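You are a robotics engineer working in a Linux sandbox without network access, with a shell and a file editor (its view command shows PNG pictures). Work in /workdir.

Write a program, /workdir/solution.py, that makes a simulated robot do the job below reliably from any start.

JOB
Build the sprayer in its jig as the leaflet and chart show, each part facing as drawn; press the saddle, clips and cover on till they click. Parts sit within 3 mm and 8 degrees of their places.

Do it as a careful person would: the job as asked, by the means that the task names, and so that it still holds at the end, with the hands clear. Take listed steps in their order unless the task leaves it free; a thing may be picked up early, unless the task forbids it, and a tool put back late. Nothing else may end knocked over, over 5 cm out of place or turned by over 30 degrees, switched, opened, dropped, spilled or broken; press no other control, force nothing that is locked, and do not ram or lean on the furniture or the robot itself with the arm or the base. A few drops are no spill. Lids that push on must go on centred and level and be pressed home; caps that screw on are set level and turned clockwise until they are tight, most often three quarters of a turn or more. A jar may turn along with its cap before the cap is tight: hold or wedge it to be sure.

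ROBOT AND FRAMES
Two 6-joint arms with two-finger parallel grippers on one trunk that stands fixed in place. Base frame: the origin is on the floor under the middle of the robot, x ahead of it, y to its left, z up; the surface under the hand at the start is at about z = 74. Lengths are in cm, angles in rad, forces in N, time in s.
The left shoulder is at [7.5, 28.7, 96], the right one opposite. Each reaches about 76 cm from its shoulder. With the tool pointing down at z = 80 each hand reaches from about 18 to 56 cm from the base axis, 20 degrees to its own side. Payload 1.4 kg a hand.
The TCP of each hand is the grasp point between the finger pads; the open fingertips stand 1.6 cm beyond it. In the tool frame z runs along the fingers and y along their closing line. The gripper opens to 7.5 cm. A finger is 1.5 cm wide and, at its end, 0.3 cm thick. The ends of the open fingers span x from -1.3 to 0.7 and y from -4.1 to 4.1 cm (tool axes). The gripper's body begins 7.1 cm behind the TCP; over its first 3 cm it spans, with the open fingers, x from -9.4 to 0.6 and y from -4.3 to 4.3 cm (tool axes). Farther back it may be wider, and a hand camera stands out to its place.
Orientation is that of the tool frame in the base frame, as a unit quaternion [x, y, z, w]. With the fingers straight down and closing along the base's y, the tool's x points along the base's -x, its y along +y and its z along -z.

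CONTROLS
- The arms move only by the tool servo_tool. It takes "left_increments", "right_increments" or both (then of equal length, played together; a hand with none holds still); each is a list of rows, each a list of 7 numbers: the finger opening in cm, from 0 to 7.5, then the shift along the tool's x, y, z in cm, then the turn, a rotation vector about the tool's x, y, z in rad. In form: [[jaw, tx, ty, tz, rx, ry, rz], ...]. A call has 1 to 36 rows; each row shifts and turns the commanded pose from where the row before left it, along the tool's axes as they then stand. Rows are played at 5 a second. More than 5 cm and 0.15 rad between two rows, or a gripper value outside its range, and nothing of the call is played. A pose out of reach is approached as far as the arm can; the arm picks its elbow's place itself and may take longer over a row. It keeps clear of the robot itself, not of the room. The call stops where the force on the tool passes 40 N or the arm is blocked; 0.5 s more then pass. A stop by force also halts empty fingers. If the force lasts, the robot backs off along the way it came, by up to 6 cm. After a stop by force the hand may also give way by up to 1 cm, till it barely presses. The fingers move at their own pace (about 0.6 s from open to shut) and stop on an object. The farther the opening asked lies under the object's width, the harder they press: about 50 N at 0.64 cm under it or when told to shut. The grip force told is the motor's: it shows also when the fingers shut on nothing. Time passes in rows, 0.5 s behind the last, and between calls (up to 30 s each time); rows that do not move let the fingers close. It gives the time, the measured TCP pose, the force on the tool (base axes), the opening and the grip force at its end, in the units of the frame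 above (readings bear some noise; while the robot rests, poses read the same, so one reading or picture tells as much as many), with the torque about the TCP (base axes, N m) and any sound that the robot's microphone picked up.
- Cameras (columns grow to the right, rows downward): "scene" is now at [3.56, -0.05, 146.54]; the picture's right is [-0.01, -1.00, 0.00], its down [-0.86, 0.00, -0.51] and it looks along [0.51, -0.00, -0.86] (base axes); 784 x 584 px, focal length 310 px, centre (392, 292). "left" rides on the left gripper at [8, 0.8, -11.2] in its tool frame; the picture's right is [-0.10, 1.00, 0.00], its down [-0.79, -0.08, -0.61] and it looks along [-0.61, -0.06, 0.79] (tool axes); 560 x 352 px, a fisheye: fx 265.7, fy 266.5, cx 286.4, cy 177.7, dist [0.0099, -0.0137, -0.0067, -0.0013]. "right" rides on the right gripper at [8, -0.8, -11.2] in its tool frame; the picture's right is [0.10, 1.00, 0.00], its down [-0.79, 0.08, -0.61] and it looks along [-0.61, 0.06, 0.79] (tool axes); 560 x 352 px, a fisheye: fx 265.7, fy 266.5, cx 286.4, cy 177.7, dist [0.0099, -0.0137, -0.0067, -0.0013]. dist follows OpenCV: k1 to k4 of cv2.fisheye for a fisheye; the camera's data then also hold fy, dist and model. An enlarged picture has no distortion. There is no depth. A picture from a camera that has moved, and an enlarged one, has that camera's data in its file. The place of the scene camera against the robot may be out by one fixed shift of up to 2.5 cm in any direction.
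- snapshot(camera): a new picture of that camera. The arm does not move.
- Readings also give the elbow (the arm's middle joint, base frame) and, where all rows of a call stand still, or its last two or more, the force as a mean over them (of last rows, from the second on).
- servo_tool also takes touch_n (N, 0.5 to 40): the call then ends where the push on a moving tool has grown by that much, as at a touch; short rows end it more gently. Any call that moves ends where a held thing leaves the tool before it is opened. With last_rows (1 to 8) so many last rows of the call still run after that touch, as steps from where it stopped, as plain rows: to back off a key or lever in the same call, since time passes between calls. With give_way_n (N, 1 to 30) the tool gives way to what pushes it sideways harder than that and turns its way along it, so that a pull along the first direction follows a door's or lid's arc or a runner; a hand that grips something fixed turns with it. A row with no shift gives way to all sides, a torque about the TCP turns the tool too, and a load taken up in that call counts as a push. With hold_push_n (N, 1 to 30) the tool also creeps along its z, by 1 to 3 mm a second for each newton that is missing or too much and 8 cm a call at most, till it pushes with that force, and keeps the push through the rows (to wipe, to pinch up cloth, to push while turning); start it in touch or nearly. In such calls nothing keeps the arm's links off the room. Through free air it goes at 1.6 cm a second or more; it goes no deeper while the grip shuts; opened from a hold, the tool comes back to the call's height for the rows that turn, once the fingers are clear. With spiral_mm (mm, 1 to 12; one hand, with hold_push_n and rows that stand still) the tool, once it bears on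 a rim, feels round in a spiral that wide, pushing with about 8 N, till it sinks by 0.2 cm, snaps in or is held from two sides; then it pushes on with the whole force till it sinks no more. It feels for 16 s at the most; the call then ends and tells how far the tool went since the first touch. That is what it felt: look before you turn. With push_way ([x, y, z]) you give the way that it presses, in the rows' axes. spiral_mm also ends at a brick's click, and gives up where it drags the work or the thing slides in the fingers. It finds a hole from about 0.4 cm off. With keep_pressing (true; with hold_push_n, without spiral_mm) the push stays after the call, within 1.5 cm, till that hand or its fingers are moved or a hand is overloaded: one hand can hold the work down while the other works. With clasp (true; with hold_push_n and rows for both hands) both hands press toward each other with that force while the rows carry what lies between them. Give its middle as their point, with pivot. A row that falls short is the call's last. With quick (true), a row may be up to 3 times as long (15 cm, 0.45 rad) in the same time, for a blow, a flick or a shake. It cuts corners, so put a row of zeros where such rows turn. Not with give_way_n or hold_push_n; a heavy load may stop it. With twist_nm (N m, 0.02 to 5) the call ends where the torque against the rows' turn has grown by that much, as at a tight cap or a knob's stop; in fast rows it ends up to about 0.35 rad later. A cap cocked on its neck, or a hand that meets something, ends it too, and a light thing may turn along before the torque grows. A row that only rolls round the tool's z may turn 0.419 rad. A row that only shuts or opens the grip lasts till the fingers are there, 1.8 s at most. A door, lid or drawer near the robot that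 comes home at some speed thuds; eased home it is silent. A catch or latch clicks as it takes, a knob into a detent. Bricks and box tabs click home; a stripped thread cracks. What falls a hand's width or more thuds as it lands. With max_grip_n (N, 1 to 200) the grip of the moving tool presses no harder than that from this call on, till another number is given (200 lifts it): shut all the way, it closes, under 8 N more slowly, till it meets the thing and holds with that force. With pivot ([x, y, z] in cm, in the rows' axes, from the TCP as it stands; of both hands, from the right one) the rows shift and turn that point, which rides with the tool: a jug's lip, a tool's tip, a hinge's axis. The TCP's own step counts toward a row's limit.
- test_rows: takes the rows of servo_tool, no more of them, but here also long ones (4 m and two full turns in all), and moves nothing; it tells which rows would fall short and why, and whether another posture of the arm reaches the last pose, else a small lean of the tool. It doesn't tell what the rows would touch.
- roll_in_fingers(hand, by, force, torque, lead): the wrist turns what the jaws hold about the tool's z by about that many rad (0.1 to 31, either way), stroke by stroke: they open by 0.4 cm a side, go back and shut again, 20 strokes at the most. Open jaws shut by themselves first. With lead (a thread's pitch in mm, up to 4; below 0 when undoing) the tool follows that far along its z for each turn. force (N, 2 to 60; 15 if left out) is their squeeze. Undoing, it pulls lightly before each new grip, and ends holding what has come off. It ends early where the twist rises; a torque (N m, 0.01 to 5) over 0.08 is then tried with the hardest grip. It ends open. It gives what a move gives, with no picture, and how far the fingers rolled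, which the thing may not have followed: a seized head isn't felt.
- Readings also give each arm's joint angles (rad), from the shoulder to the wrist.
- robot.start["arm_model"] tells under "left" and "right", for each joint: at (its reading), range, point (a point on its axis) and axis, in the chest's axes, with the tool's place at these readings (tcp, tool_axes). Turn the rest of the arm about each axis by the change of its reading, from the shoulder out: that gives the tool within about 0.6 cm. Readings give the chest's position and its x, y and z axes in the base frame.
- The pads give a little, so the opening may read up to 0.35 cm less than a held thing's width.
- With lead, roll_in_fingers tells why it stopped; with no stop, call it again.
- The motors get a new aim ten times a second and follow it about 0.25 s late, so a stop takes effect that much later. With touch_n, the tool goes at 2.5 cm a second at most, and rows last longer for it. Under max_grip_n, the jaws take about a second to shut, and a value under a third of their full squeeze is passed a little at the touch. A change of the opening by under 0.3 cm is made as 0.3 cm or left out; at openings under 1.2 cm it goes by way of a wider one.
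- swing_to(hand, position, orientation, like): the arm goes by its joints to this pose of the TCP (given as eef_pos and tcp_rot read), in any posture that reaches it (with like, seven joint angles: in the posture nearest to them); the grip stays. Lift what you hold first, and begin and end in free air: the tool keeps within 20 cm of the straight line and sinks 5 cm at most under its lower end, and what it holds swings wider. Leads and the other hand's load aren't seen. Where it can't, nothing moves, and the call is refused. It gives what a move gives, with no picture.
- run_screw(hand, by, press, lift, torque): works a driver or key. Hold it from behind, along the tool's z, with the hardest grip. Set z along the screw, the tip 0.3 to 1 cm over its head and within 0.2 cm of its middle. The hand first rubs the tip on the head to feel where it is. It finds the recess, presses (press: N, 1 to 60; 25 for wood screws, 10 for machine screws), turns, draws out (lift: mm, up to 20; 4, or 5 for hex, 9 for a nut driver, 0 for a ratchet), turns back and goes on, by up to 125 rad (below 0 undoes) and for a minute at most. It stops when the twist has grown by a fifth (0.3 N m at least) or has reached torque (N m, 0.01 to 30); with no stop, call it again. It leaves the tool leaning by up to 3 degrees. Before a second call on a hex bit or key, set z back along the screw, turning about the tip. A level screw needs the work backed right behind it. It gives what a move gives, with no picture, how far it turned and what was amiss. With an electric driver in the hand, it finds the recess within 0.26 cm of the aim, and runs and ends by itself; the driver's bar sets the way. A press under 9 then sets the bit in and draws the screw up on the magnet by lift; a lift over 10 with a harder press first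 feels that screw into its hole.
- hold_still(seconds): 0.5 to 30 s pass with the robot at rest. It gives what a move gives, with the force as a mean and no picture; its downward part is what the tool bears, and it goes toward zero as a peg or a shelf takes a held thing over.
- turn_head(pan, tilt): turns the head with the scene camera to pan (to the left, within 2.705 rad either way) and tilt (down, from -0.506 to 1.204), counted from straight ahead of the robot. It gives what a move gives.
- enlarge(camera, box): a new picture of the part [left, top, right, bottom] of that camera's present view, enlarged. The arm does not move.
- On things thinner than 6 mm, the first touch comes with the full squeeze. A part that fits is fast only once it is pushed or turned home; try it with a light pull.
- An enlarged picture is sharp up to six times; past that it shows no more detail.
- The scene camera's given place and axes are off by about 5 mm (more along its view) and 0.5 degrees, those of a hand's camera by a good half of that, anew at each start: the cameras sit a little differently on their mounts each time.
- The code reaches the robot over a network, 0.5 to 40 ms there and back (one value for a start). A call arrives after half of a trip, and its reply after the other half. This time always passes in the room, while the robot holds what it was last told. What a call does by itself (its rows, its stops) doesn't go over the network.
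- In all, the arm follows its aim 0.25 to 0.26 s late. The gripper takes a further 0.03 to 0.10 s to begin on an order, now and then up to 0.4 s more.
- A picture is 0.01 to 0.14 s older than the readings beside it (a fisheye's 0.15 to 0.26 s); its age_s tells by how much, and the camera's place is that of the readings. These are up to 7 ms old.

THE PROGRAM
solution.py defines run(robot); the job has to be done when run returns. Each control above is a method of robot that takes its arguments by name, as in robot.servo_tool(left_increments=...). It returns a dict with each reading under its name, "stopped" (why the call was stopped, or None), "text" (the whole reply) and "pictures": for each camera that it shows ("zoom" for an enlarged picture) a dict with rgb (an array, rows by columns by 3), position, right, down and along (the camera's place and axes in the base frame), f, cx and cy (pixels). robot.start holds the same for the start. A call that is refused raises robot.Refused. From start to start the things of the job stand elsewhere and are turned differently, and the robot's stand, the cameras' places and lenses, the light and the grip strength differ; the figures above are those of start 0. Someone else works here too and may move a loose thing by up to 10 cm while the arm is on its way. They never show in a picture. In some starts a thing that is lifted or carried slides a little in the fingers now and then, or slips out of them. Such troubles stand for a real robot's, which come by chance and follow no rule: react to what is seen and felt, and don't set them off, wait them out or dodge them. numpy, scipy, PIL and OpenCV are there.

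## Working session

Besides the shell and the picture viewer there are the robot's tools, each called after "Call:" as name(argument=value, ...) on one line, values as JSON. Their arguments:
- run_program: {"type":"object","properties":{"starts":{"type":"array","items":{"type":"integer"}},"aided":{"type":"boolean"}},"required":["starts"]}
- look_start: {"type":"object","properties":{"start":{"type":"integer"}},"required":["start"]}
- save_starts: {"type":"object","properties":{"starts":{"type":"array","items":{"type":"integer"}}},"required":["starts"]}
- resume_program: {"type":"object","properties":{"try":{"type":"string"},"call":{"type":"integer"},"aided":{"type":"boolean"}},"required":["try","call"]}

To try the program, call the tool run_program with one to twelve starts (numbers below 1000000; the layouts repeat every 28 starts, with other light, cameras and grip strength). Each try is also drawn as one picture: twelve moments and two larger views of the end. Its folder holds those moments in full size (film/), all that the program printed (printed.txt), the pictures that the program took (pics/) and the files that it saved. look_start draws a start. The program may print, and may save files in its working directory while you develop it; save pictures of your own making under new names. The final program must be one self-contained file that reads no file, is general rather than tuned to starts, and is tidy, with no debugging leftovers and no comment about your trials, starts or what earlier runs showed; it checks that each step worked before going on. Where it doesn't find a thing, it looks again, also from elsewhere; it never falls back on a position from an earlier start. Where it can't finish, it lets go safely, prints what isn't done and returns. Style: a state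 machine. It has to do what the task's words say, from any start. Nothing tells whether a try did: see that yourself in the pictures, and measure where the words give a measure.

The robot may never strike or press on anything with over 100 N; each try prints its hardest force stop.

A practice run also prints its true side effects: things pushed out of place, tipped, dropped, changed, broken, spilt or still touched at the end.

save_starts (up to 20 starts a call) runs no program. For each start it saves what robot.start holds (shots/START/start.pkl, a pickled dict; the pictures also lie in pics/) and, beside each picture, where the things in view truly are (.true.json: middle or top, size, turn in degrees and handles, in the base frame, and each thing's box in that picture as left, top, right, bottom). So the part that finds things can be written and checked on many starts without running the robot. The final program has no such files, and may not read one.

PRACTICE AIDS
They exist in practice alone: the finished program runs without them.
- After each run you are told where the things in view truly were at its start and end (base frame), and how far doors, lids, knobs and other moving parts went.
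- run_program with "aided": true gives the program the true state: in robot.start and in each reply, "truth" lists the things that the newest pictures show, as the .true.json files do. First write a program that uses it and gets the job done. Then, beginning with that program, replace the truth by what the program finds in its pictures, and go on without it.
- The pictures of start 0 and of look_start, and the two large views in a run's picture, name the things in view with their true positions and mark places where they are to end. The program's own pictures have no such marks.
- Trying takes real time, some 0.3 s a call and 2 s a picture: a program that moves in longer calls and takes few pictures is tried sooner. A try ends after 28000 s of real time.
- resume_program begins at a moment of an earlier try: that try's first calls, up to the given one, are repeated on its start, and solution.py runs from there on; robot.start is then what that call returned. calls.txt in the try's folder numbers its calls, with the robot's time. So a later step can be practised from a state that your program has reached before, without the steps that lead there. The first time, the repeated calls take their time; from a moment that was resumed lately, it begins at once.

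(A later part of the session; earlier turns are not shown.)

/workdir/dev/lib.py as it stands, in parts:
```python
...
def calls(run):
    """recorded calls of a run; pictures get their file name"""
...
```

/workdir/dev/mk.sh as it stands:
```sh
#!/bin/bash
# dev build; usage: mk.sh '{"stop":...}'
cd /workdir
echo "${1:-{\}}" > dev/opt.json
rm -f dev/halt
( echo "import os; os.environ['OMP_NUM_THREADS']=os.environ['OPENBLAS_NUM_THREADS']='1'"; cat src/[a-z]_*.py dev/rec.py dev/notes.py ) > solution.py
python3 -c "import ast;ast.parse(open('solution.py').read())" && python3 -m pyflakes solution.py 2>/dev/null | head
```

```bash
cd /workdir; cat src/c_fit.py src/f_finder.py
```

```text
# ---------------------------------------------------------------- pictures and model fitting

# Colour of each paint as (log red/green, log blue/green) once grey is balanced, and its tolerance.
HUES = {'red': (1.05, -0.04, 0.28), 'orange': (0.47, -1.0, 0.24), 'brass': (0.23, -0.98, 0.22),
        'yellow': (0.2, -1.1, 0.2), 'green': (-0.6, -0.47, 0.28), 'teal': (-1.0, 0.03, 0.28),
        'blue': (-0.46, 0.52, 0.24), 'navy': (-0.17, 0.5, 0.2), 'purple': (0.25, 0.59, 0.24),
        'table': (-0.24, 0.29, 0.26)}

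# Range of brightness of the paints that have no colour.
SHADES = {'black': (-1, 0.38), 'hand': (-1, 0.46), 'grey': (0.1, 9), 'silver': (0.05, 9), 'cream': (0.2, 9),
          'white': (0.23, 9)}


def chroma(colours):
    c = np.log(np.maximum(colours, 0) + 0.025)
    return c[..., 0] - c[..., 1], c[..., 2] - c[..., 1]


def likeness(colours, paint):
    """How well balanced colours, scaled to a table brightness of 0.3, fit a paint (0 to 1)."""
    name = PAINTS[paint]
    u, v = chroma(colours)
    strength = np.hypot(u, v)
    if name in HUES:
        u0, v0, tolerance = HUES[name]
        off = np.arctan2(u * v0 - v * u0, u * u0 + v * v0)
        share = strength / math.hypot(u0, v0)
        return np.exp(-0.5 * (off / tolerance) ** 2) * np.clip((share - 0.2) / 0.25, 0, 1)
    if name == 'any':
        return np.ones(u.shape, np.float32)
    light = colours.mean(-1)
    plain = np.exp(-0.5 * (strength / {'silver': 0.45, 'cream': 0.28}.get(name, 0.21)) ** 2)
    low, high = SHADES[name]
    return plain * np.clip(np.minimum(light - low, high - light) / 0.13, 0, 1)


def balance(raw):
    """The gain that makes the grey things among these colours grey, and the table 0.3 bright."""
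    colours = raw.reshape(-1, 3) / np.float32(255)
    u, v = chroma(colours)
    light = colours.mean(1)
    plain = (np.hypot(u, v) < 0.2) & (light > 0.3) & (light < 0.9)
    table = (v - u > 0.35) & (v - u < 0.95) & (np.abs(u + v) < 0.25)
    tint, levels = np.ones(3), [(0.0, 0.03)]
    if plain.mean() > 0.04:
        tint = np.median(light[plain, None] / colours[plain], 0)
        levels.append((math.log(0.55 / np.median(light[plain])), 0.3 * plain.mean()))
    if table.mean() > 0.04:
        levels.append((math.log(0.3 / np.median(light[table])), table.mean()))
    values, weights = zip(*levels)
    return tint * math.exp(np.average(values, weights=weights))


class View:
    """An undistorted picture, its camera's pose and the gain that balances its colours."""

    def __init__(self, raw, T, f, centre, gain=1.0):
        self.raw, self.T, self.f, self.centre, self.gain = raw, T, f, centre, gain
        self.size = np.array(raw.shape[1::-1])
        self.blurred = {}
        self.others = []

    @classmethod
    def of(cls, picture):
        u, _, v = np.linalg.svd(np.stack([picture[k] for k in ('right', 'down', 'along')], 1))
        return cls(picture['rgb'], pose(u @ v, picture['position']), picture['f'],
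                   np.array([picture['cx'], picture['cy']]) - 0.5, balance(picture['rgb'][::6, ::6]))

    def cut(self, low, side, shrink=1.0):
        """The box of these sides, from this pixel on, as a view of its own."""
        side = np.ceil(np.broadcast_to(side, 2)).astype(int)
        size = np.round(side * shrink).astype(int)
        patch = cv2.getRectSubPix(self.raw, tuple(side.tolist()), tuple((low + (side - 1) / 2).tolist()))
        view = View(cv2.resize(patch, tuple(size.tolist()), interpolation=cv2.INTER_AREA), self.T,
                    self.f * size[0] / side[0], (self.centre - low + 0.5) * size / side - 0.5, self.gain)
        view.others = self.others
        return view

    def around(self, point, radius, pixels=None):
        """What lies within a radius of a point, shrunk to so many pixels a side."""
        half = math.ceil(radius * self.scale(point))
        return self.cut(np.round(self.project(point)) - half, 2 * half, pixels / (2 * half) if pixels else 1.0)

    def whole(self, scale):
        """The whole view, shrunk to so many pixels for a cm of the table."""
        return self.cut(np.zeros(2), self.size, min(1.0, scale / self.scale(self.on_level(self.size / 2, TABLE_Z))))

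    def smooth(self, sigma):
        if sigma not in self.blurred:
            colours = self.raw.astype(np.float32) * (np.float32(self.gain) / 255)
            self.blurred[sigma] = cv2.GaussianBlur(colours, (0, 0), sigma)
        return self.blurred[sigma]

    def pixels(self):
        return np.stack(np.meshgrid(np.arange(self.size[0]), np.arange(self.size[1])), -1)

    def project(self, points):
        c = apply(inv(self.T), points)
        return self.centre + self.f * c[..., :2] / np.maximum(c[..., 2:], 1e-3)

    def rays(self, pixels):
        d = (np.asarray(pixels, float) - self.centre) / self.f
        return unit(np.concatenate([d, np.ones(d.shape[:-1] + (1,))], -1)) @ self.T[:3, :3].T

    def on_level(self, pixels, z):
        rays, eye = self.rays(pixels), self.T[:3, 3]
        return eye + rays * ((z - eye[2]) / rays[..., 2:])

    def scale(self, point):
        """Pixels per cm at a point."""
        return self.f / max(1.0, (point - self.T[:3, 3]) @ self.T[:3, 2])

    def shows(self, pixels, margin=3):
        return ((pixels > margin) & (pixels < self.size - 1 - margin)).all(-1)

    def colours(self, pixels, sigma=0.6):
        flat = pixels.reshape(len(pixels), -1, 2).astype(np.float32)
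        out = cv2.remap(self.smooth(sigma), flat[..., 0], flat[..., 1], cv2.INTER_LINEAR,
                        borderMode=cv2.BORDER_REPLICATE)
        return out.reshape(pixels.shape[:-1] + (3,))


Edges = namedtuple('Edges', 'points pixels normals paints contrast weights index along')


def visible_edges(solid, T, view, step=5.0, most=900):
    """Points on the solid's edges that the view should show, with what lies on both sides."""
    eye = view.T[:3, 3]
    ends, normals = apply(T, solid.edges), solid.edge_normals @ T[:3, :3].T
    facing = (normals * (eye - ends.mean(1))[:, None]).sum(2) > 0
    outline = facing[:, 0] ^ facing[:, 1]
    ahead = ((ends - eye) @ view.T[:3, 2] > 1.5).all(1)
    flat = view.project(ends)
    inside = ((flat.max(1) > 0) & (flat.min(1) < view.size)).all(1)
    crease = facing.all(1) & ~solid.edge_smooth & (solid.edge_bevel < 0.12)
    index = np.flatnonzero((outline | crease) & ahead & inside & solid.edge_sharp)
    length = np.minimum(np.linalg.norm(flat[index, 1] - flat[index, 0], axis=1), 900)
    step = max(step, length.sum() / (3 * most))
    counts = np.diff(np.floor(np.r_[0, np.cumsum(length / step)]).astype(int))
    first = np.repeat(np.cumsum(counts) - counts, counts)
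    along = (np.arange(counts.sum()) - first + 0.5) / np.repeat(counts, counts)
    index = np.repeat(index, counts)
    run = ends[index, 1] - ends[index, 0]
    sharp = ends[index, 0] + along[:, None] * run
    pixels = view.project(sharp)
    tangent = unit(view.project(sharp + 0.01 * unit(run)) - pixels)
    across = np.c_[tangent[:, 1], -tangent[:, 0]]
    pair = normals[index]
    outward = unit(np.cross(run, sharp - eye))
    outward *= np.where((outward * pair.sum(1)).sum(1) < 0, -1, 1)[:, None]
    outward = np.where(outline[index, None], outward, unit(pair.sum(1)))
    core = pair.sum(1) / np.maximum(1 + (pair[:, 0] * pair[:, 1]).sum(1), 0.3)[:, None]
    points = sharp + solid.edge_bevel[index, None] * (outward - core)
    rounded = solid.edge_bevel[index] / np.linalg.norm(run, axis=1)
    keep = view.shows(pixels) & ((np.minimum(along, 1 - along) > rounded) | (rounded > 0.15))
    rows = np.flatnonzero(keep)
    n = len(rows)
    probes = np.vstack([pixels[rows] + s * across[rows] for s in (0, -1.3, 1.3)])
    depth, paint, normal = cast([(solid, T)] + view.others, eye, view.rays(probes))
    depth, paint, normal = depth.reshape(3, n), paint.reshape(3, n), normal.reshape(3, n, 3)
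    distance = np.linalg.norm(sharp[rows] - eye, axis=1)
    differs = (paint[1] != paint[2]) | ((normal[1] * normal[2]).sum(1) < 0.85) | (
        np.abs(depth[1] - depth[2]) > 0.7)
    hand = (paint[1:] == PAINT['hand']) & (depth[1:] < distance) & (solid.paints[0] != PAINT['hand'])
    seen = (depth[0] > distance - 0.04) & differs & ~hand.any(0)
    height = eye[2] + depth[1:] * view.rays(pixels[rows])[:, 2]
    contrast = normal[2, :, 2] - normal[1, :, 2] + np.clip(0.5 * (height[1] - height[0]), -0.6, 0.6)
    contrast = np.where(paint[1] == paint[2], contrast, 0)
    weights = np.where(paint[1] == paint[2], np.clip(np.abs(contrast), 0.15, 0.8), 1.0)
    chosen = np.flatnonzero(seen)
    if len(chosen) > most:
        chosen = chosen[np.linspace(0, len(chosen) - 1, most).astype(int)]
    rows = rows[chosen]
    return Edges(points[rows], view.project(points[rows]), across[rows], paint[1:, chosen].T,
                 contrast[chosen], weights[chosen], index[rows], along[rows])


def edge_evidence(view, edges, reach):
    """Offsets across each edge point at which the picture has a fitting edge, and their strength."""
    stride = max(1.0, reach / 14)
    offsets = np.arange(-reach - 2 * stride, reach + 2.1 * stride, stride)
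    tangent = np.c_[-edges.normals[:, 1], edges.normals[:, 0]]
    line = edges.pixels[:, None] + offsets[:, None] * edges.normals[:, None]
    sigma = 0.6 * round(stride)
    colours = sum(view.colours(line + s * tangent[:, None], sigma) for s in (-1.5, 0, 1.5)) / 3
    change = colours[:, 2:] - colours[:, :-2]
    slope = np.linalg.norm(change, axis=2)
    left, mid, right = slope[:, :-2], slope[:, 1:-1], slope[:, 2:]
    peak = (mid >= left) & (mid > right)
    places = offsets[2:-2] + stride * peak * 0.5 * (left - right) / np.minimum(left - 2 * mid + right, -1e-6)
    floor = 0.025 + 0.09 * colours[:, 2:-2].mean(2)
    strength = peak * mid ** 2 / (mid ** 2 + floor ** 2)
    sides = colours[:, :-4], colours[:, 4:]
    for side in (0, 1):
        for paint in set(edges.paints[:, side]) - {PAINT['any']}:
            rows = np.flatnonzero(edges.paints[:, side] == paint)
            strength[rows] *= 0.1 + 0.9 * likeness(sides[side][rows], paint)
            if PAINTS[paint] in HUES or PAINTS[paint] == 'black':
                rows = rows[edges.paints[rows, 1 - side] == PAINT['any']]
                strength[rows] *= 1 - 0.7 * likeness(sides[1 - side][rows], paint)
    brighter = np.sign(change[:, 1:-1].sum(2))
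    wrong = brighter * edges.contrast[:, None] < -0.25
    return places, np.where(wrong, 0.25, 1) * strength * view.shows(line[:, 2:-2], 1)


def edge_jacobian(view, edges, pivot):
    """Pixels that each edge point moves across its edge for a twist about the pivot."""
    c = apply(inv(view.T), edges.points)
    n = edges.normals
    pull = np.c_[n, -(n * c[:, :2]).sum(1) / c[:, 2]] * (view.f / c[:, 2:]) @ view.T[:3, :3].T
    return np.c_[pull, np.cross(edges.points - pivot, pull)]


def matched(places, strength, expected, sigma):
    """Soft choice among each point's candidates: the weight of the match and its offset."""
    share = strength * np.exp(-0.5 * ((places - expected[:, None]) / sigma) ** 2)
    total = share.sum(1)
    return total / (total + 0.12), (share * places).sum(1) / (total + 1e-9), total


def best_shift(view, edges, reach):
    """The shift of the picture, within reach pixels, that lays most edge points on edges."""
    stride = max(1, round(reach / 22))
    rows = np.linspace(0, len(edges.pixels) - 1, min(350, len(edges.pixels))).astype(int)
    part = Edges(*(a[rows] for a in edges))
    grid = np.arange(-reach, reach + 0.1, stride)
    shifts = np.stack(np.meshgrid(grid, grid), -1).reshape(-1, 2)
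    gap = 0.8 * stride + 0.8
    score = np.zeros(len(shifts))
    for paints in {tuple(p) for p in part.paints}:
        k = np.flatnonzero((part.paints == paints).all(1))
        at = part.pixels[k, None] + shifts
        a, b = (view.colours(at + s * part.normals[k, None], 0.6 * stride) for s in (-gap, gap))
        slope = ((a - b) ** 2).sum(2)
        fit = slope / (slope + (0.04 + 0.07 * (a + b).mean(2)) ** 2)
        fit *= (0.1 + 0.9 * likeness(a, paints[0])) * (0.1 + 0.9 * likeness(b, paints[1]))
        fit *= np.where(np.sign((b - a).sum(2)) * part.contrast[k, None] < -0.25, 0.25, 1)
        score += part.weights[k] @ np.where(view.shows(at, 0), fit, 0.15)
    score *= 1 - 0.15 * (shifts ** 2).sum(1) / reach ** 2
    return shifts[score.argmax()]


Fit = namedtuple('Fit', 'T info score count')
SIZE_DOUBT = 0.018


def fit_pose(solid, T, views, info, reach=0.4, pivot=None, search=0.0, mean=None, most=900):
    """The solid's pose that best fits the views.

    info is the information matrix, about the pivot, of the expected pose (mean, else T).
    reach and search are how far, in cm, edges are looked for and the whole is shifted first.
    The solid may look a little larger or smaller than it is, so its size tells its distance only roughly.
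    """
    mean = T if mean is None else mean
    pivot = apply(T, solid.middle) if pivot is None else pivot
    if search:
        view = views[0]
        edges = visible_edges(solid, T, view, most=most)
        if len(edges.pixels) > 8:
            scale = view.scale(edges.points.mean(0))
            shift = best_shift(view, edges, search * scale) / scale
            T = shifted(T, view.T[:3, :2] @ shift)
    size = 0.0
    for span in (reach, reach / 2, reach / 4, 0):
        sets = []
        for view in views:
            edges = visible_edges(solid, T, view, most=most)
            if len(edges.pixels):
                pixels = max(3.0, span * view.scale(edges.points.mean(0)))
                J, sight_line = edge_jacobian(view, edges, pivot), edges.points.mean(0) - view.T[:3, 3]
                swell = J[:, :3] @ sight_line * SIZE_DOUBT / solid.radius
                sets.append((edges.weights, np.c_[J, swell], pixels, *edge_evidence(view, edges, pixels)))
        if not sets:
            return Fit(T, info, 0.0, 0)
        prior = block_diag(info, 1)
        off, change = np.r_[twist_between(mean, T, pivot), 0], np.r_[np.zeros(6), size]
        for share in (0.6, 0.5, 0.42, 0.35, 0.3, 0.27, 0.27):
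            total, pull, hit, count = prior.copy(), -prior @ off, 0.0, 0.0
            for weights, J, pixels, places, strength in sets:
                sigma = max(0.8, share * pixels)
                sure, offset, _ = matched(places, strength, J @ change, sigma)
                w = weights * sure / (4 * sigma ** 2) * min(1, 200 / len(J))
                total += J.T @ (w[:, None] * J)
                pull += J.T @ (w * offset)
                hit += weights @ np.minimum(1, 1.6 * matched(places, strength, J @ change, 1.3)[2])
                count += weights.sum()
            change = np.linalg.solve(total, pull)
        T, size, score = moved(T, change[:6], pivot), change[6], hit / count
    note_size(size * SIZE_DOUBT / solid.radius)  #dev
    return Fit(T, np.linalg.inv(np.linalg.inv(total)[:6, :6]), score, count)




# ---------------------------------------------------------------- height maps

class Relief:
    """The height of some things over a grid in the base frame."""
    CELL = 0.1
    LOW, HIGH = np.array([10.0, -80.0]), np.array([95.0, 80.0])

    def __init__(self, things=()):
        self.height = np.full(np.round((self.HIGH - self.LOW) / self.CELL).astype(int), TABLE_Z, np.float32)
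        self.grown = {}
        for solid, T in things:
            for piece in solid.pieces:
                self.add(piece, T)

    def add(self, piece, T):
        corners = apply(T, piece.corners)
        low, high = self.cells(corners.min(0)), self.cells(corners.max(0)) + 1
        x, y = ((np.arange(low[i], high[i]) * self.CELL + self.LOW[i]).astype(np.float32) for i in (0, 1))
        normals = piece.normals @ T[:3, :3].T
        top, bottom = corners[:, 2].max(), -1e3
        for (a, b, c), d in zip(normals.tolist(), (piece.offsets + normals @ T[:3, 3] + 0.02).tolist()):
            level = (d - a * x[:, None] - b * y) / (c if abs(c) > 1e-3 else math.copysign(1e-3, c))
            top, bottom = (top, np.maximum(bottom, level)) if math.copysign(1, c) < 0 else (np.minimum(top, level), bottom)
        patch = self.height[low[0]:high[0], low[1]:high[1]]
        np.maximum(patch, np.where(top >= bottom, top, 0), out=patch)

    def cells(self, points):
        index = np.rint((points[..., :2] - self.LOW) / self.CELL).astype(int)
        return np.clip(index, 0, np.array(self.height.shape) - 1)

    def under(self, points, margin=0.0):
        """The greatest height within a margin of each point; the least, for a margin below zero."""
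        if margin and margin not in self.grown:
            side = 2 * round(abs(margin) / self.CELL) + 1
            shape = cv2.getStructuringElement(cv2.MORPH_ELLIPSE if side < 16 else cv2.MORPH_RECT, (side, side))
            self.grown[margin] = (cv2.dilate if margin > 0 else cv2.erode)(self.height, shape)
        index = self.cells(points)
        return self.grown.get(margin, self.height)[index[..., 0], index[..., 1]]

    def sunk(self, points, margin=0.0):
        """How deep the deepest of each set of points lies under the surface."""
        return (self.under(points, margin) - points[..., 2]).max(-1)


# ---------------------------------------------------------------- finding the large things

class Plan:
    """A view redrawn as a map of the table's top."""
    CELL = 0.4

    def __init__(self, view, level=TABLE_Z + 0.8):
        self.x, self.y = (np.arange(Relief.LOW[i], Relief.HIGH[i], self.CELL) for i in (0, 1))
        self.view, self.level = view, level
        points = np.stack([*np.meshgrid(self.x, self.y, indexing='ij'), np.full((len(self.x), len(self.y)), level)], -1)
        small = view.whole(5.5)
        pixels = small.project(points)
        self.seen = small.shows(pixels, 0)
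        self.colours = small.colours(pixels)
        u, v = chroma(self.colours)
        self.table = self.seen & (likeness(self.colours, PAINT['table']) > 0.3) & (v > 0.12)
        self.plain = (self.seen & (np.hypot(u, v) < 0.22) & (self.colours.mean(2) > 0.16)).astype(np.float32)

    def cells(self, points):
        return (points[..., :2] - Relief.LOW) / self.CELL

    def cover(self, mask, solid, T, value=1):
        """Paints what a thing hides of the map."""
        for piece in solid.pieces:
            flat = self.cells(self.view.on_level(self.view.project(apply(T, piece.corners)), self.level))
            cv2.fillConvexPoly(mask, cv2.convexHull(np.rint(flat[:, ::-1] * 8).astype(np.int32)), value, shift=3)
        return mask

    def guesses(self, solid, z, yaws, taken, count):
        """The poses, best first, in which a solid's outline fits a plain patch that is not yet taken."""
        half = math.ceil(np.linalg.norm(solid.corners[:, :2], axis=1).max() / self.CELL) + 5
        evidence = np.where(taken, 0, np.where(self.table, -1, self.plain)).astype(np.float32)
        body = np.where(taken, -1, evidence).astype(np.float32)
        upright = np.zeros((2 * half + 1, 2 * half + 1), np.float32)
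        for piece in solid.pieces:
            flat = np.rint((piece.corners[:, 1::-1] / self.CELL + half) * 8).astype(np.int32)
            cv2.fillConvexPoly(upright, cv2.convexHull(flat), 1, shift=3)
        found = []
        for yaw in yaws:
            inside = cv2.warpAffine(upright, cv2.getRotationMatrix2D((half, half), yaw / DEG, 1), upright.shape)
            border = cv2.dilate(inside, np.ones((7, 7))) - inside
            score = (cv2.filter2D(body, -1, inside / inside.sum()) - cv2.filter2D(evidence, -1, border / border.sum()))
            for _ in range(2):
                i, j = np.unravel_index(score.argmax(), score.shape)
                found.append((score[i, j], pose(rz(yaw), (self.x[i], self.y[j], z))))
                score[max(0, i - 20):i + 20, max(0, j - 20):j + 20] = -9
        chosen = []
        for score, T in sorted(found, key=lambda f: -f[0]):
            if score > 0.6 and all(norm(T[:3, 3] - S[:3, 3]) > 4 or T[:3, 0] @ S[:3, 0] < 0.95 for S in chosen):
                chosen.append(T)
        return chosen[:count]

    def find(self, solid, z, yaws, taken, others, info):
        """Fits, best first, of a large thing that lies on the table."""
        fits = []
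        for T in self.guesses(solid, z, yaws, taken, 4):
            view = self.view.around(apply(T, solid.middle), solid.radius + 3)
            view.others = others
            rough = fit_pose(solid, T, [view], info, reach=0.8, search=2.5, most=350)
            fits.append(fit_pose(solid, rough.T, [view], info, reach=0.3, mean=T, most=500))
        return sorted(fits, key=lambda fit: -fit.score)


# ---------------------------------------------------------------- finding the small parts

def spots(view, paint, where):
    """The places, clearest first, at which a view of about 10 pixels a cm shows a patch of this paint."""
    mask = (likeness(view.smooth(0.8), paint) > 0.55).astype(np.float32)
    share = cv2.GaussianBlur(mask, (0, 0), 4.5) + 0.2 * cv2.GaussianBlur(mask, (0, 0), 12)
    rows, columns = np.nonzero((share > 0.2) & (share == cv2.dilate(share, np.ones((15, 15)))))
    order = np.argsort(-share[rows, columns])
    points = view.on_level(np.c_[columns, rows][order], TABLE_Z + 1.3)
    return points[where(points)]


class Patch:
    """A small picture of a place, and how much better than the background each paint explains it."""

    def __init__(self, kind, view, point, span=2.0):
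        self.kind, self.solid = kind, kind.solid
        self.view = view = view.around(point, span * kind.reach + 0.3, 88)
        self.rays = view.rays(view.pixels())
        _, behind, _ = cast(view.others, view.T[:3, 3], self.rays.reshape(-1, 3))
        behind, colours = behind.reshape(88, 88), view.smooth(0.4)
        explained = np.zeros((88, 88), np.float32)
        for paint in np.unique(behind):
            explained[behind == paint] = likeness(colours[behind == paint], paint)
        self.likes = {paint: likeness(colours, paint).astype(np.float32)
                      for paint in set(self.solid.paints) - {PAINT['any']}}
        self.gains = {paint: np.log((0.08 + like) / (0.08 + 0.8 * explained)) for paint, like in self.likes.items()}
        self.spare = self.likes[kind.paint] * (1 - explained)

    def paints(self, T, rays):
        return cast([(self.solid, T)], self.view.T[:3, 3], rays.reshape(-1, 3))[1].reshape(rays.shape[:2])

    def slide(self, T):
        """The evidence for a pose when it is shifted to where it fits best, and the shifted pose."""
        middle = self.view.on_level(np.full(2, 43.5), T[2, 3])
        paints = self.paints(pose(T[:3, :3], middle), self.rays[22:66, 22:66])
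        score = sum(cv2.matchTemplate(gain, (paints == paint).astype(np.float32), cv2.TM_CCORR)
                    for paint, gain in self.gains.items())
        row, column = np.unravel_index(score.argmax(), score.shape)
        return score[row, column], pose(T[:3, :3], self.view.on_level(np.array([column, row]) + 21.5, T[2, 3]))

    def judge(self, T):
        """The evidence for a pose, and from 0 to 1 how well the colours fit with none left over round it."""
        paints = self.paints(T, self.rays)
        masks = {paint: paints == paint for paint in self.likes if (paints == paint).any()}
        if not masks:
            return 0.0, 0.0
        inside = (paints > 0).astype(np.uint8)
        border = cv2.dilate(inside, np.ones((13, 13))) > cv2.dilate(inside, np.ones((3, 3)))
        share = np.average([self.likes[paint][mask].mean() for paint, mask in masks.items()],
                           weights=[mask.sum() ** 0.7 for mask in masks.values()])
        return (sum(self.gains[paint][mask].sum() for paint, mask in masks.items()),
                share * max(0.0, 1 - 1.5 * self.spare[border].mean()))

    def likely_poses(self, ground, count):
        """The best few poses that differ clearly, each leaned as far as that helps."""
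        floor = ground.under(self.view.on_level(np.full(2, 43.5), TABLE_Z + 1.5))
        trials = [self.slide(shifted(T, floor * EZ)) for T in self.kind.ways_to_lie()]
        trials.sort(key=lambda trial: -trial[0] * (1 + 0.04 * (trial[1][2, 2] > 0.7)))
        chosen = []
        for score, T in trials:
            if len(chosen) < count and score > max(30, 0.65 * trials[0][0]):
                if all(self.kind.apart(T, other)[1] > 0.7 for _, other in chosen):
                    chosen.append((score, T))
        for score, T in chosen:
            yield T
            leaned = T
            for angle in (0.35, 0.2, 0.2):
                turned = [self.slide(pose(turn(way * angle * axis) @ leaned[:3, :3], T[:3, 3]))
                          for axis in np.eye(3) for way in (-1, 1)]
                score, leaned = max(turned + [(score, leaned)], key=lambda trial: trial[0])
            if self.kind.levelled(leaned)[1] > 0.1:
                yield leaned


def settled(solid, T, eye, ground):
    """The pose moved along the line of sight till the solid rests on the ground."""
    ray = unit(T[:3, 3] - eye)
    for _ in range(3):
        T = shifted(T, ray * ground.sunk(apply(T, solid.corners), -0.4) / ray[2])
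    return T


Sighting = namedtuple('Sighting', 'quality T')


def resting_fit(kind, T, view, ground, height_error, search=0.0):
    """The part's pose near T, lying flat unless it clearly leans, and how well its edges fit."""
    solid, eye = kind.solid, view.T[:3, 3]
    T = settled(solid, T, eye, ground)
    free = fit_pose(solid, T, [view], spread((0.6, 0.6, 0.2 + height_error), 0.2), 0.35, search=search, most=300)
    T, lean = kind.levelled(free.T)
    if lean > 0.3:
        return free
    flat = fit_pose(solid, settled(solid, T, eye, ground), [view],
                    spread((0.4, 0.4, height_error), (0.006, 0.006, 0.2)), 0.2, most=300)
    return flat if flat.score > free.score - 0.07 or lean < 0.06 else free


def sight(kind, view, point, ground, height_error, expected=None):
    """The best explanation of what lies at a point as a part of this kind; in doubt it lies upright."""
    close = view.around(point, 2 * kind.reach + 1)
    fits = [] if expected is None else [resting_fit(kind, expected, close, ground, height_error, 0.8)]
    fits += [resting_fit(kind, T, close, ground, height_error) for T in Patch(kind, view, point).likely_poses(ground, 3)]
    if not fits:
        return Sighting(0.0, None)
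    patch = Patch(kind, view, max(fits, key=lambda fit: fit.score).T[:3, 3], 1.3)
    rated = []
    for fit in fits:
        evidence, agreement = patch.judge(fit.T)
        bias = (1 + 0.04 * (fit.T[2, 2] > 0.7)) * (1 - 0.03 * (kind.levelled(fit.T)[1] > 0.1))
        bias *= 1 + 0.08 * (expected is not None and kind.apart(fit.T, expected)[1] < 0.3)
        rated.append((max(evidence, 0) * (0.6 + 0.4 * fit.score) * bias, Sighting(fit.score * agreement, fit.T)))
    return max(rated, key=lambda entry: entry[0])[1]


def find_parts(kinds, view, ground, where):
    """The best sighting for each of these kinds, no two in one place; None where there is none."""
    sightings, small = [], view.whole(10.5)
    for kind in dict.fromkeys(kinds):
        points = spots(small, kind.paint, where)[:40]
        ranked = sorted(((Patch(kind, view, point).spare[32:56, 32:56].mean(), point) for point in points),
                        key=lambda entry: -entry[0])
        tried = []
        for spare, point in ranked:
            if spare > 0.02 and len(tried) < 7 and all(norm(point - p) > 0.6 * kind.solid.radius for p in tried):
                tried.append(point)
                sightings.append((kind, sight(kind, view, point, ground, 0.05)))
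    found, taken = [None] * len(kinds), []
    for kind, (quality, T) in sorted(sightings, key=lambda s: -s[1].quality):
        free = [i for i, other in enumerate(kinds) if other is kind and found[i] is None]
        if free and quality > 0.15 and not any(overlap(kind.solid, T, *other) for other in taken):
            found[free[0]] = Sighting(quality, T)
            taken.append((kind.solid, T))
    return found


def overlap(a, A, b, B):
    """Whether two small solids would be in one place."""
    def inside(solid, T, other, S):
        points = apply(inv(S) @ T, np.vstack([solid.middles, (solid.corners + solid.middle) / 2]))
        return (((points > other.lo - 0.1) & (points < other.hi + 0.1)).all(1)).mean() > 0.25
    return inside(a, A, b, B) or inside(b, B, a, A)
```

```bash
cd /workdir; cat dev/rec.py dev/lib.py dev/ov.py dev/ed.py dev/t_plan.py; dev/mk.sh '{"resume":["015_start0",234],"state":"check","patch":"for p in job.bench.parts: p.clicked=False\njob.part=job.bench.parts[5];job.part.built=False;job.arm.clicked=False"}'
```

```text
# ---- development recorder (not part of the final program)
import pickle as _pk, time as _tm
np.set_printoptions(precision=3, suppress=True, linewidth=170)
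class Recorder:
    def __init__(s, robot):
        s._r = robot; s.start = robot.start; s.Refused = robot.Refused; s.n = 0; s.t = robot.start['t']
        s.tag = None; s._f = open('calls.pkl', 'wb'); s._put('start', {}, robot.start); s.last = robot.start; s.tag = None
    def _put(s, name, k, r):
        r = dict(r)
        if 'pictures' in r: r['pictures'] = {c: {a: b for a, b in p.items() if a != 'rgb'} for c, p in r['pictures'].items()}
        _pk.dump((name, k, r, getattr(s, 'tag', None)), s._f); s._f.flush()
    def __getattr__(s, name):
        f = getattr(s._r, name)
        def g(**k):
            try: r = f(**k)
            except s.Refused as e:
                s._put(name, k, {'refused': str(e)}); raise
            s.n += 1; s._put(name, k, r); s.t = r.get('t', s.t); s.last = r if 't' in r else s.last
            return r
        return g
import glob as _g
for _f in sorted(_g.glob('/workdir/src/[a-z]_*.py')):
    exec(compile(open(_f).read(),_f,'exec'))
from util import load,save,sheet,runpics
import json,pickle,time
np.set_printoptions(precision=3,suppress=True,linewidth=170)
def draw(view,things,k=1,col=(255,0,0),img=None,gain=1):
    im=cv2.resize(np.clip(view.raw*np.float32(view.gain)*gain,0,255).astype(np.uint8),None,fx=k,fy=k,interpolation=cv2.INTER_CUBIC) if img is None else img
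    for s,T in things:
        e=visible_edges(s,T,view,step=2.5/k,most=9000)
        for p in e.pixels:
            u,v=np.round((p+.5)*k-.5).astype(int)
            if 0<=u<im.shape[1] and 0<=v<im.shape[0]: im[v,u]=col
    return im
def bundle(build,par,free,obs,reaches=(.3,.2,.12,.08,.05,.04),psig=.3,verbose=True,others=None):
    """obs: list of [view,T,info,Tmean]; refines poses and model parameters"""
    p0=dict(par);free=list(free);m=len(free)
    for reach in reaches:
        S=build(par);dE=np.stack([(build({**par,k:par[k]+1e-3}).edges-S.edges)/1e-3 for k in free]) if m else np.zeros((0,)+S.edges.shape)
        sets=[]
        for o in obs:
            v,T=o[0],o[1];e=visible_edges(S,T,v,step=3,most=2500)
            if len(e.pixels)<5: sets.append(None);continue
            piv=apply(T,S.middle);J=edge_jacobian(v,e,piv)
            d=dE[:,e.index,0]*(1-e.along[:,None])+dE[:,e.index,1]*e.along[:,None]
            Jp=np.einsum('knj,nj->nk',d@T[:3,:3].T,J[:,:3])
            px=max(3,reach*v.scale(e.points.mean(0)))
            sets.append((e,np.c_[J,Jp],px,piv,*edge_evidence(v,e,px)))
        n=6*len(obs)+m;x=np.zeros(n)
        for share in (.6,.5,.42,.35,.3,.27,.27):
            H=np.eye(n)*1e-6;g=np.zeros(n);sc=[]
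            H[n-m:,n-m:]+=np.eye(m)/psig**2;g[n-m:]-=np.array([par[k]-p0[k] for k in free])/psig**2
            for i,s in enumerate(sets):
                if s is None: sc.append(0);continue
                e,J,px,piv,pl,st=s;ix=np.r_[6*i:6*i+6,n-m:n];sg=max(.8,share*px)
                su,of,tot=matched(pl,st,J@x[ix],sg);w=e.weights*su/(4*sg*sg)
                H[np.ix_(ix,ix)]+=J.T@(w[:,None]*J);g[ix]+=J.T@(w*of)
                H[6*i:6*i+6,6*i:6*i+6]+=obs[i][2];g[6*i:6*i+6]-=obs[i][2]@twist_between(obs[i][3],obs[i][1],piv)
                sc.append(e.weights@np.minimum(1,1.6*matched(pl,st,J@x[ix],1.3)[2])/e.weights.sum())
            x=np.linalg.solve(H,g)
        for i,s in enumerate(sets):
            if s: obs[i][1]=moved(obs[i][1],x[6*i:6*i+6],s[3])
        for k,dx in zip(free,x[n-m:]): par[k]+=dx
    sd=np.sqrt(np.diag(np.linalg.inv(H)))[n-m:]
    if verbose:
        print('scores',np.round(sc,2));print(', '.join('%s=%.3f%s'%(k,par[k],'' if s<.02 else '(%.2f)'%s) for k,s in zip(free,sd)))
    return par
def autogain(rgb):
    c=cv2.blur(rgb,(5,5))[::4,::4].reshape(-1,3).astype(np.float32)/255
    u,v=chroma(c);m=(v-u>.4)&(v-u<1.0)&(np.abs(u+v)<.3)
    if m.sum()<50: return np.ones(3)
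    return np.ones(3)*np.clip(.3/np.median(c[m].mean(1)),.6,1.5)
def V(f):
    return View.of(load(f))
def calls(run):
    """recorded calls of a run; pictures get their file name"""
    import os
    d=f'/workdir/runs/{run}';L=[];f=open(d+'/calls.pkl','rb')
    while True:
        try:L.append(pickle.load(f))
        except EOFError:break
    fs=iter(sorted((f for f in _g.glob(d+'/pics/*.png') if '/000_' not in f),key=lambda f:int(f.split('/')[-1].split('_')[0])))
    for n,(name,k,r,tag) in enumerate(L):
        for c,p in r.get('pictures',{}).items(): p['file']=next(fs,None) if n else f'{d}/pics/000_{c}.png'
    return L
def pic(p):
    from PIL import Image
    return dict(p,rgb=np.array(Image.open(p['file']).convert('RGB')))
def Q(r,h): return np.array(r[h+'_joint angles'])[[0,1,3,4,5,6]]
def mosaic_of(run):
    L=calls(run);tiles=[pic(r['pictures']['zoom']) for n,k,r,t in L if t and t[0]=='tile'];wide=[pic(r['pictures']['scene']) for n,k,r,t in L[1:] if n=='snapshot'][0]
    truth={}
    for n,k,r,t in L[1:12]:
        for x in r.get('truth') or []: truth[x['name'],tuple(x['centre'])]=x
    return wide,tiles,list(truth.values())

def mosaic_view(run):
    wide,tiles,truth=mosaic_of(run)
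    m=np.vstack([np.hstack([t['rgb'] for t in tiles[:4]]),np.hstack([t['rgb'] for t in tiles[4:8]])])
    v=View.of(dict(tiles[0],rgb=m));v.T=View.of(wide).T
    return v,truth
import glob
def runname(a): return glob.glob('/workdir/runs/%s*'%a)[0].split('/')[-1]
def fits(run):
    f=open('/workdir/runs/%s/fits.pkl'%runname(run),'rb');L=[]
    while True:
        try:L.append(pickle.load(f))
        except EOFError:return L
class Recorder: pass
_tm=time;_pk=pickle
exec(open('/workdir/dev/notes.py').read())
def note(*a): print('   ',*map(_fmt,a))
def state(run,n):
    fs=sorted(_g.glob('/workdir/runs/%s/states/*.pkl'%runname(run)))
    return load_state([f for f in fs if int(f[-9:-4])<=n][-1],None)[0]
import sys,glob,cv2,numpy as np
from util import sheet
run=glob.glob('/workdir/runs/%s*'%sys.argv[1])[0];cols=int(sys.argv[2]);k=float(sys.argv[3]);ims=[];lab=[]
for a in sys.argv[4:]:
    n,_,w=a.partition('_')
    for f in sorted(glob.glob('%s/ov/%05d_%s*'%(run,int(n),w)))[-1:]:
        ims.append(cv2.resize(cv2.imread(f)[...,::-1],None,fx=k,fy=k,interpolation=cv2.INTER_AREA));lab.append(f.split('/')[-1][:-4].lstrip('0'))
sheet(ims,cols,labels=lab)
def sub(f,a,b,n=1):
    f='/workdir/'+(f if '/' in f else 'src/'+[x for x in __import__('os').listdir('/workdir/src') if x.startswith(f+'_')][0])
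    s=open(f).read(); assert s.count(a)>=1,(f,a); assert n==0 or s.count(a)==1,('many',f,a); open(f,'w').write(s.replace(a,b))
def between(f,a,b,new):
    f='/workdir/'+(f if '/' in f else 'src/'+[x for x in __import__('os').listdir('/workdir/src') if x.startswith(f+'_')][0])
    s=open(f).read(); i=s.index(a); j=s.index(b,i) if b else len(s); open(f,'w').write(s[:i]+new+s[j:])
import sys;sys.path.insert(0,'/workdir/dev')
from lib import *
def loadb(n):
    b=Bench();b.jig,b.boards,b.top,b.walls,Ts=pickle.load(open('/tmp/bench_%s.pkl'%n,'rb'))
    for p,T in zip(b.parts,Ts):p.T=T
    return b
def truthb(n):
    J,tr=pickle.load(open('/tmp/truth20.pkl','rb'))[n];b=loadb('28');b.jig=pose(at=(*J[:2,3],75));used=[]
    sh=int(round((J[0,3]-51.6)/.4));b.top=np.roll(b.top,sh,0);w=np.roll(b.walls,4*sh+30,0);w[:400]=b.walls[:400];w[-100:]=104;b.walls=w
    for p in b.parts:
        x=[x for x in tr if x['name'] in p.name and x not in used]
        if not x: p.T=None;continue
        x=x[0];used.append(x);R=rz((x['yaw']+90)*DEG)
        if x['tilt']>60 and p.kind.round_axis is None: R=R@(rx(np.pi/2) if p.kind is SADDLE else ry(np.pi/2))
        p.T=p.kind.lying(R,[*(np.array(x['centre'])-R@p.solid.middle)[:2],max(74,x['foot_top_z'][0])])
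    for sd,p,off in((1,b.parts[6],(-2.6,2.5,1.6)),(-1,b.parts[10],(0,4.6,1.3))): b.boards[sd]=p.T@pose(at=-np.array(off))
    g=b.ground()
    for p in b.parts[1:-1]:
        if p.T is not None: p.T=shifted(p.T,EZ*g.sunk(apply(p.T,p.solid.corners)))
    return b
def desc(side,T):
    q,s=inverse(side,T);return 't%2.0f az%4.0f r%2.0f sl%4.1f'%(angle_between(T[:3,2],-EZ)/DEG,math.atan2(T[1,2],T[0,2])/DEG,abs(math.asin(T[2,1]))/DEG,s)
def show(p,m,t):
    if m is None: print('  %-14s NONE %.1fs'%(p.name,t));return
    print('  %-14s %s w%.1f c%4.1f | %s | %s | %s %.1fs'%(p.name,'LR'[m.side<0],m.width,m.cost,desc(m.side,m.source@m.grip),desc(m.side,m.target@m.grip),'SEAT' if m.seats else m.target[:2,3].round(),t))
def rest(p,T): return p.kind.lying(p.kind.levelled(T)[0][:3,:3],[*T[:2,3],apply(T,p.solid.corners)[:,2].min()])
def sim(b,limit=7.5):
    sh=Relief([(SHELL.solid,b.seat(b.shell))]);moves=0;t0=time.time()
    for i,p in enumerate(b.parts[1:-1],1):
        if p.T is not None and (sh.under(apply(p.T,p.solid.corners),2.5)>74.1).any():
            t=time.time();m=plan_move(p,b,0,before=b.parts[:i]);moves+=1
            if m:p.T=rest(p,m.target)
            else: print(' clear',end='');show(p,m,time.time()-t)
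    for p in b.parts:
        for k in range(4 if p.T is not None else 0):
            t=time.time();m=plan_move(p,b,0);moves+=1
            if m is None or (m.seats and m.cost>limit) or k>1 or limit==0: show(p,m,time.time()-t)
            if m is None or m.seats:break
            p.T=rest(p,m.target)
        p.T=b.seat(p);p.built=True
    print('  moves',moves,'%.0fs'%(time.time()-t0))
if __name__=='__main__':
  for n in sys.argv[2:]:
    b=truthb(int(n)) if int(n)<20 else loadb(n);print('bench',n,b.jig[:2,3].round(),flush=True);sim(b,float(sys.argv[1]))
```

Call:
resume_program(try="015_start0", call=234, aided=true)

```text
start 0: the program ran to its end; ended at 444 s after 56 calls; force stops 0; side effects: none; picture: runs/018_start0/film.png
truly, at the start (base frame, cm): lower shell middle [58.9, 27.9, 75.8], turned -93.0 degrees; pump motor middle [39.7, 12.3, 75.3], turned 53.0 degrees; water pump middle [33.3, 13.5, 75.7], turned -171.0 degrees; inline filter middle [36.4, 18.2, 75.7], turned -15.0 degrees; inlet valve middle [34.3, 42.0, 75.6], turned -11.0 degrees; lamp board middle [35.7, 30.0, 76.4], turned -90.0 degrees; brass jet middle [35.4, 5.6, 74.8], turned -95.0 degrees; battery cell middle [34.0, 0.0, 74.9], turned -122.0 degrees; control board middle [38.4, -33.2, 76.1], turned -84.0 degrees; charging board middle [41.6, -39.1, 76.1], turned -84.0 degrees; trigger switch middle [57.8, -20.0, 75.1], turned -51.0 degrees; motor saddle middle [42.4, 43.7, 74.6], turned -127.0 degrees; cell clip middle [35.8, -19.1, 74.6], turned 64.0 degrees; cell clip middle [33.2, -10.8, 74.6], turned 110.0 degrees; vented cover middle [56.7, -34.3, 75.3], turned -92.0 degrees; kitting board middle [38.3, 27.5, 75.0], turned -90.0 degrees
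truly, at the end (base frame, cm): lower shell middle [50.8, -3.0, 77.3], turned -90.0 degrees; pump motor middle [56.8, 3.3, 78.0], turned -92.0 degrees; water pump middle [56.8, -1.2, 78.1], turned -90.0 degrees; inline filter middle [56.8, -5.3, 78.0], turned -90.0 degrees; inlet valve middle [56.0, -9.0, 78.2], turned -90.0 degrees; lamp board middle [35.7, 30.0, 76.4], turned -90.0 degrees; brass jet middle [56.8, -12.7, 77.9], turned -74.0 degrees; battery cell middle [34.0, 0.0, 74.9], turned -122.0 degrees; control board middle [38.4, -33.2, 76.1], turned -84.0 degrees; charging board middle [41.6, -39.1, 76.1], turned -84.0 degrees; trigger switch middle [57.8, -20.0, 75.1], turned -51.0 degrees; motor saddle middle [42.4, 43.7, 74.6], turned -127.0 degrees; cell clip middle [35.8, -19.1, 74.6], turned 64.0 degrees; cell clip middle [33.2, -10.8, 74.6], turned 110.0 degrees; vented cover middle [56.7, -34.3, 75.3], turned -92.0 degrees; kitting board middle [38.8, -37.8, 75.0], turned -84.0 degrees
Not done: brass jet, lamp board, trigger switch, battery cell, charging board, control board, far cell clip, near cell clip, motor saddle, vented cover
calls 290 sim 405.3 real 125
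```

```bash
cd /workdir; cat runs/018_start0/log.txt; ls runs/018_start0/ov
```

```text
234 t=371 real=1 check brass jet
    236 base 0.67 [-0.03 0.14 -0.05] [0.20 -0.10 -0.40] n781 s0.0%
    236 placed 0.50 [-0.06 -0.18 0.10] [5.10 -0.10 8.40] n87 s-0.8%
    CHECK brass jet 0.21 9.82
    239 base 0.71 [0.06 -0.24 0.06] [0.30 0.20 -0.30] n1155 s0.0%
    239 placed 0.49 [-0.01 0.02 -0.18] [9.90 -0.20 9.60] n133 s-0.2%
    CHECK brass jet 0.18 13.78
239 t=379 real=11 press brass jet
    press right [56.21 -13.86 80.38] t15 az18 r4 sl2.2
    242 base 0.69 [0.15 -0.11 0.14] [0.00 0.10 -0.20] n1074 s0.0%
    touch [0.23 0.07 0.29] [1.20 -0.20 2.30]
    push [0.26 0.02 0.11] [2.50 1.00 5.90] False
248 t=394 real=24 check brass jet
    250 base 0.69 [0.018 0.013 -0.021] [-0.000 0.000 0.000] n1127 s0.0%
    250 placed 0.48 [0.11 0.09 -0.05] [-3.10 0.10 -7.10] n94 s0.5%
    CHECK brass jet 0.15 7.72
    253 base 0.74 [-0.09 0.02 0.07] [0.00 -0.10 -0.00] n888 s-0.1%
    253 placed 0.45 [0.069 0.041 -0.032] [16.50 -0.40 12.30] n178 s-0.1%
    CHECK brass jet 0.09 20.61
253 t=399 real=32 plan brass jet
    NO PLAN
253 t=399 real=32 search brass jet
    survey: jig [50.43 -3.94] boards [1, -1] missing []
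263 t=405 real=54 choose brass jet
263 t=405 real=54 plan brass jet
    NO PLAN
263 t=405 real=54 search brass jet
    survey: jig [50.43 -3.94] boards [1, -1] missing []
272 t=405 real=77 choose brass jet
272 t=405 real=77 plan brass jet
    NO PLAN
272 t=405 real=77 search brass jet
    survey: jig [50.43 -3.94] boards [1, -1] missing []
281 t=405 real=102 choose brass jet
281 t=405 real=102 plan brass jet
    NO PLAN
281 t=405 real=102 search brass jet
    survey: jig [50.43 -3.94] boards [1, -1] missing []
290 t=405 real=125 choose brass jet
290 t=405 real=125 plan brass jet
    NO PLAN
290 t=405 real=125 search brass jet
290 t=405 real=125 give_up brass jet
00236_base.jpg
00236_placed.jpg
00239_base.jpg
00239_placed.jpg
00242_base.jpg
00250_base.jpg
00250_placed.jpg
00253_base.jpg
00253_placed.jpg
00263_survey.jpg
00272_survey.jpg
00281_survey.jpg
00290_survey.jpg
```

```bash
cd /workdir/dev; python3 ov.py 018 2 0.9 236_placed 239_placed 250_placed 253_placed
```

```text
(no output)
```

View /tmp/a.png

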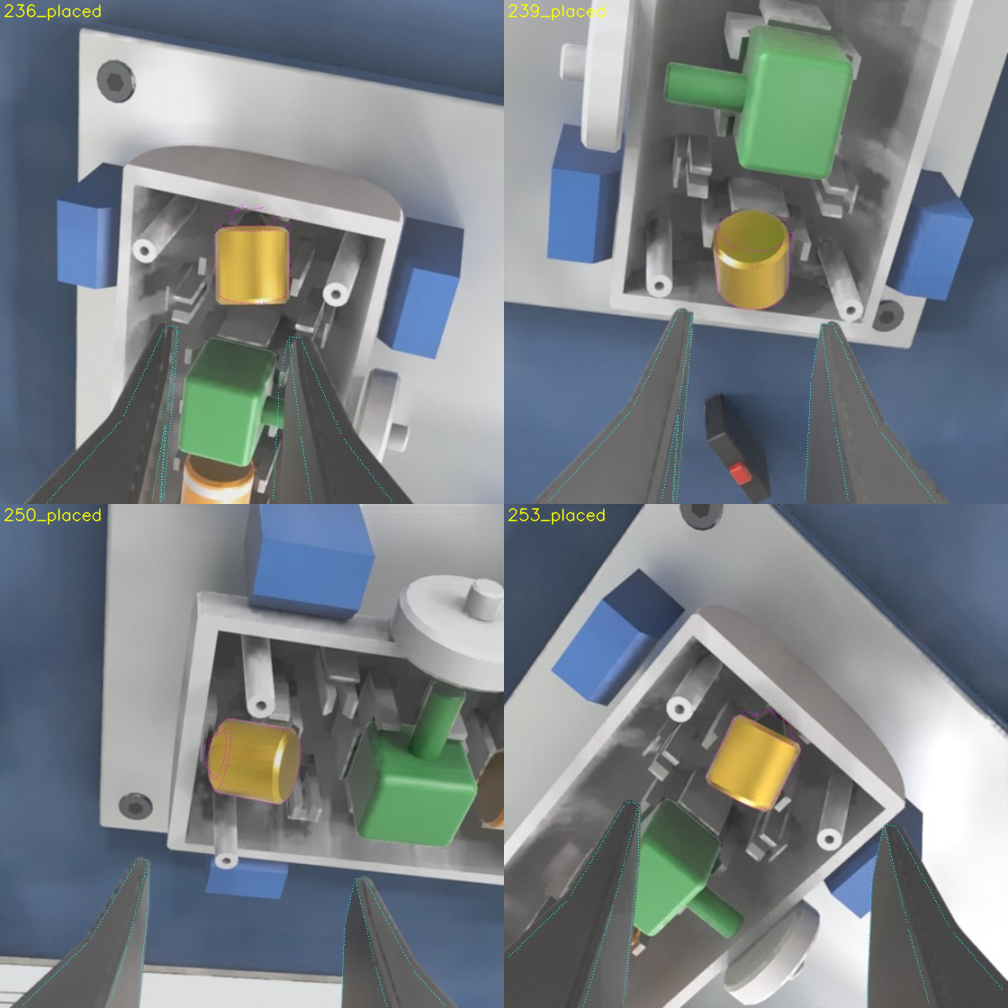

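```bash
cd /workdir/dev; cat > t.py <<'E'
from lib import *
for run in ('014_start0','015_start0','018_start0'):
    L=calls(run);last=None
    for n,(name,k,r,tag) in enumerate(L):
        for x in r.get('truth') or []:
            if x['name']=='brass jet' and x['centre'][0]>50:
                s=(x['centre'],x['yaw'],x['tilt'],x['foot_top_z'])
                if s!=last: print(run,n,name,s)
                last=s
print(x)
E
python3 t.py; ls /workdir/shots | head -30; ls /workdir/start0 /workdir/pics | head -20
```

```text
015_start0 14 servo_tool ([56.6, -12.8, 80.0], -91.0, 13, [79.0, 81.0])
015_start0 16 servo_tool ([57.0, -12.7, 78.9], -91.0, 13, [77.9, 79.9])
015_start0 17 servo_tool ([56.7, -12.8, 78.7], -91.0, 13, [77.7, 79.7])
015_start0 18 servo_tool ([56.8, -12.8, 78.8], -91.0, 13, [77.8, 79.8])
015_start0 19 servo_tool ([56.9, -12.7, 78.8], -91.0, 13, [77.8, 79.8])
015_start0 21 servo_tool ([56.7, -12.7, 78.7], -90.0, 13, [77.7, 79.7])
015_start0 22 servo_tool ([57.0, -12.6, 78.6], -90.0, 13, [77.6, 79.6])
015_start0 23 servo_tool ([56.9, -12.6, 78.6], -90.0, 13, [77.6, 79.6])
015_start0 24 servo_tool ([56.8, -12.6, 78.6], -90.0, 13, [77.6, 79.6])
015_start0 26 servo_tool ([56.8, -12.7, 78.6], -90.0, 13, [77.6, 79.6])
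015_start0 27 servo_tool ([56.8, -12.7, 78.6], -90.0, 13, [77.6, 79.5])
015_start0 28 servo_tool ([56.8, -12.7, 78.5], -90.0, 13, [77.5, 79.5])
015_start0 30 servo_tool ([56.8, -12.7, 78.6], -90.0, 13, [77.6, 79.6])
015_start0 31 servo_tool ([57.0, -12.7, 78.0], -87.0, 15, [76.9, 79.0])
015_start0 32 servo_tool ([56.9, -12.7, 77.9], -88.0, 14, [76.9, 79.0])
018_start0 0 start ([56.7, -12.7, 78.0], -75.0, 30, [76.7, 79.2])
018_start0 9 servo_tool ([56.7, -12.7, 77.9], -75.0, 29, [76.7, 79.2])
018_start0 10 servo_tool ([56.8, -12.6, 77.9], -75.0, 25, [76.8, 79.1])
018_start0 11 servo_tool ([56.8, -12.7, 77.9], -75.0, 25, [76.8, 79.1])
018_start0 13 servo_tool ([56.8, -12.7, 77.9], -74.0, 25, [76.8, 79.1])
{'name': 'kitting board', 'centre': [38.8, -37.8, 75.0], 'size': [25.0, 11.0, 2.0], 'yaw': -84.0, 'tilt': 0, 'foot_top_z': [74.0, 76.0]}
0
1
10
11
12
13
14
15
16
17
18
19
2
3
4
5
6
7
8
9
/workdir/pics:

/workdir/start0:
pics
```

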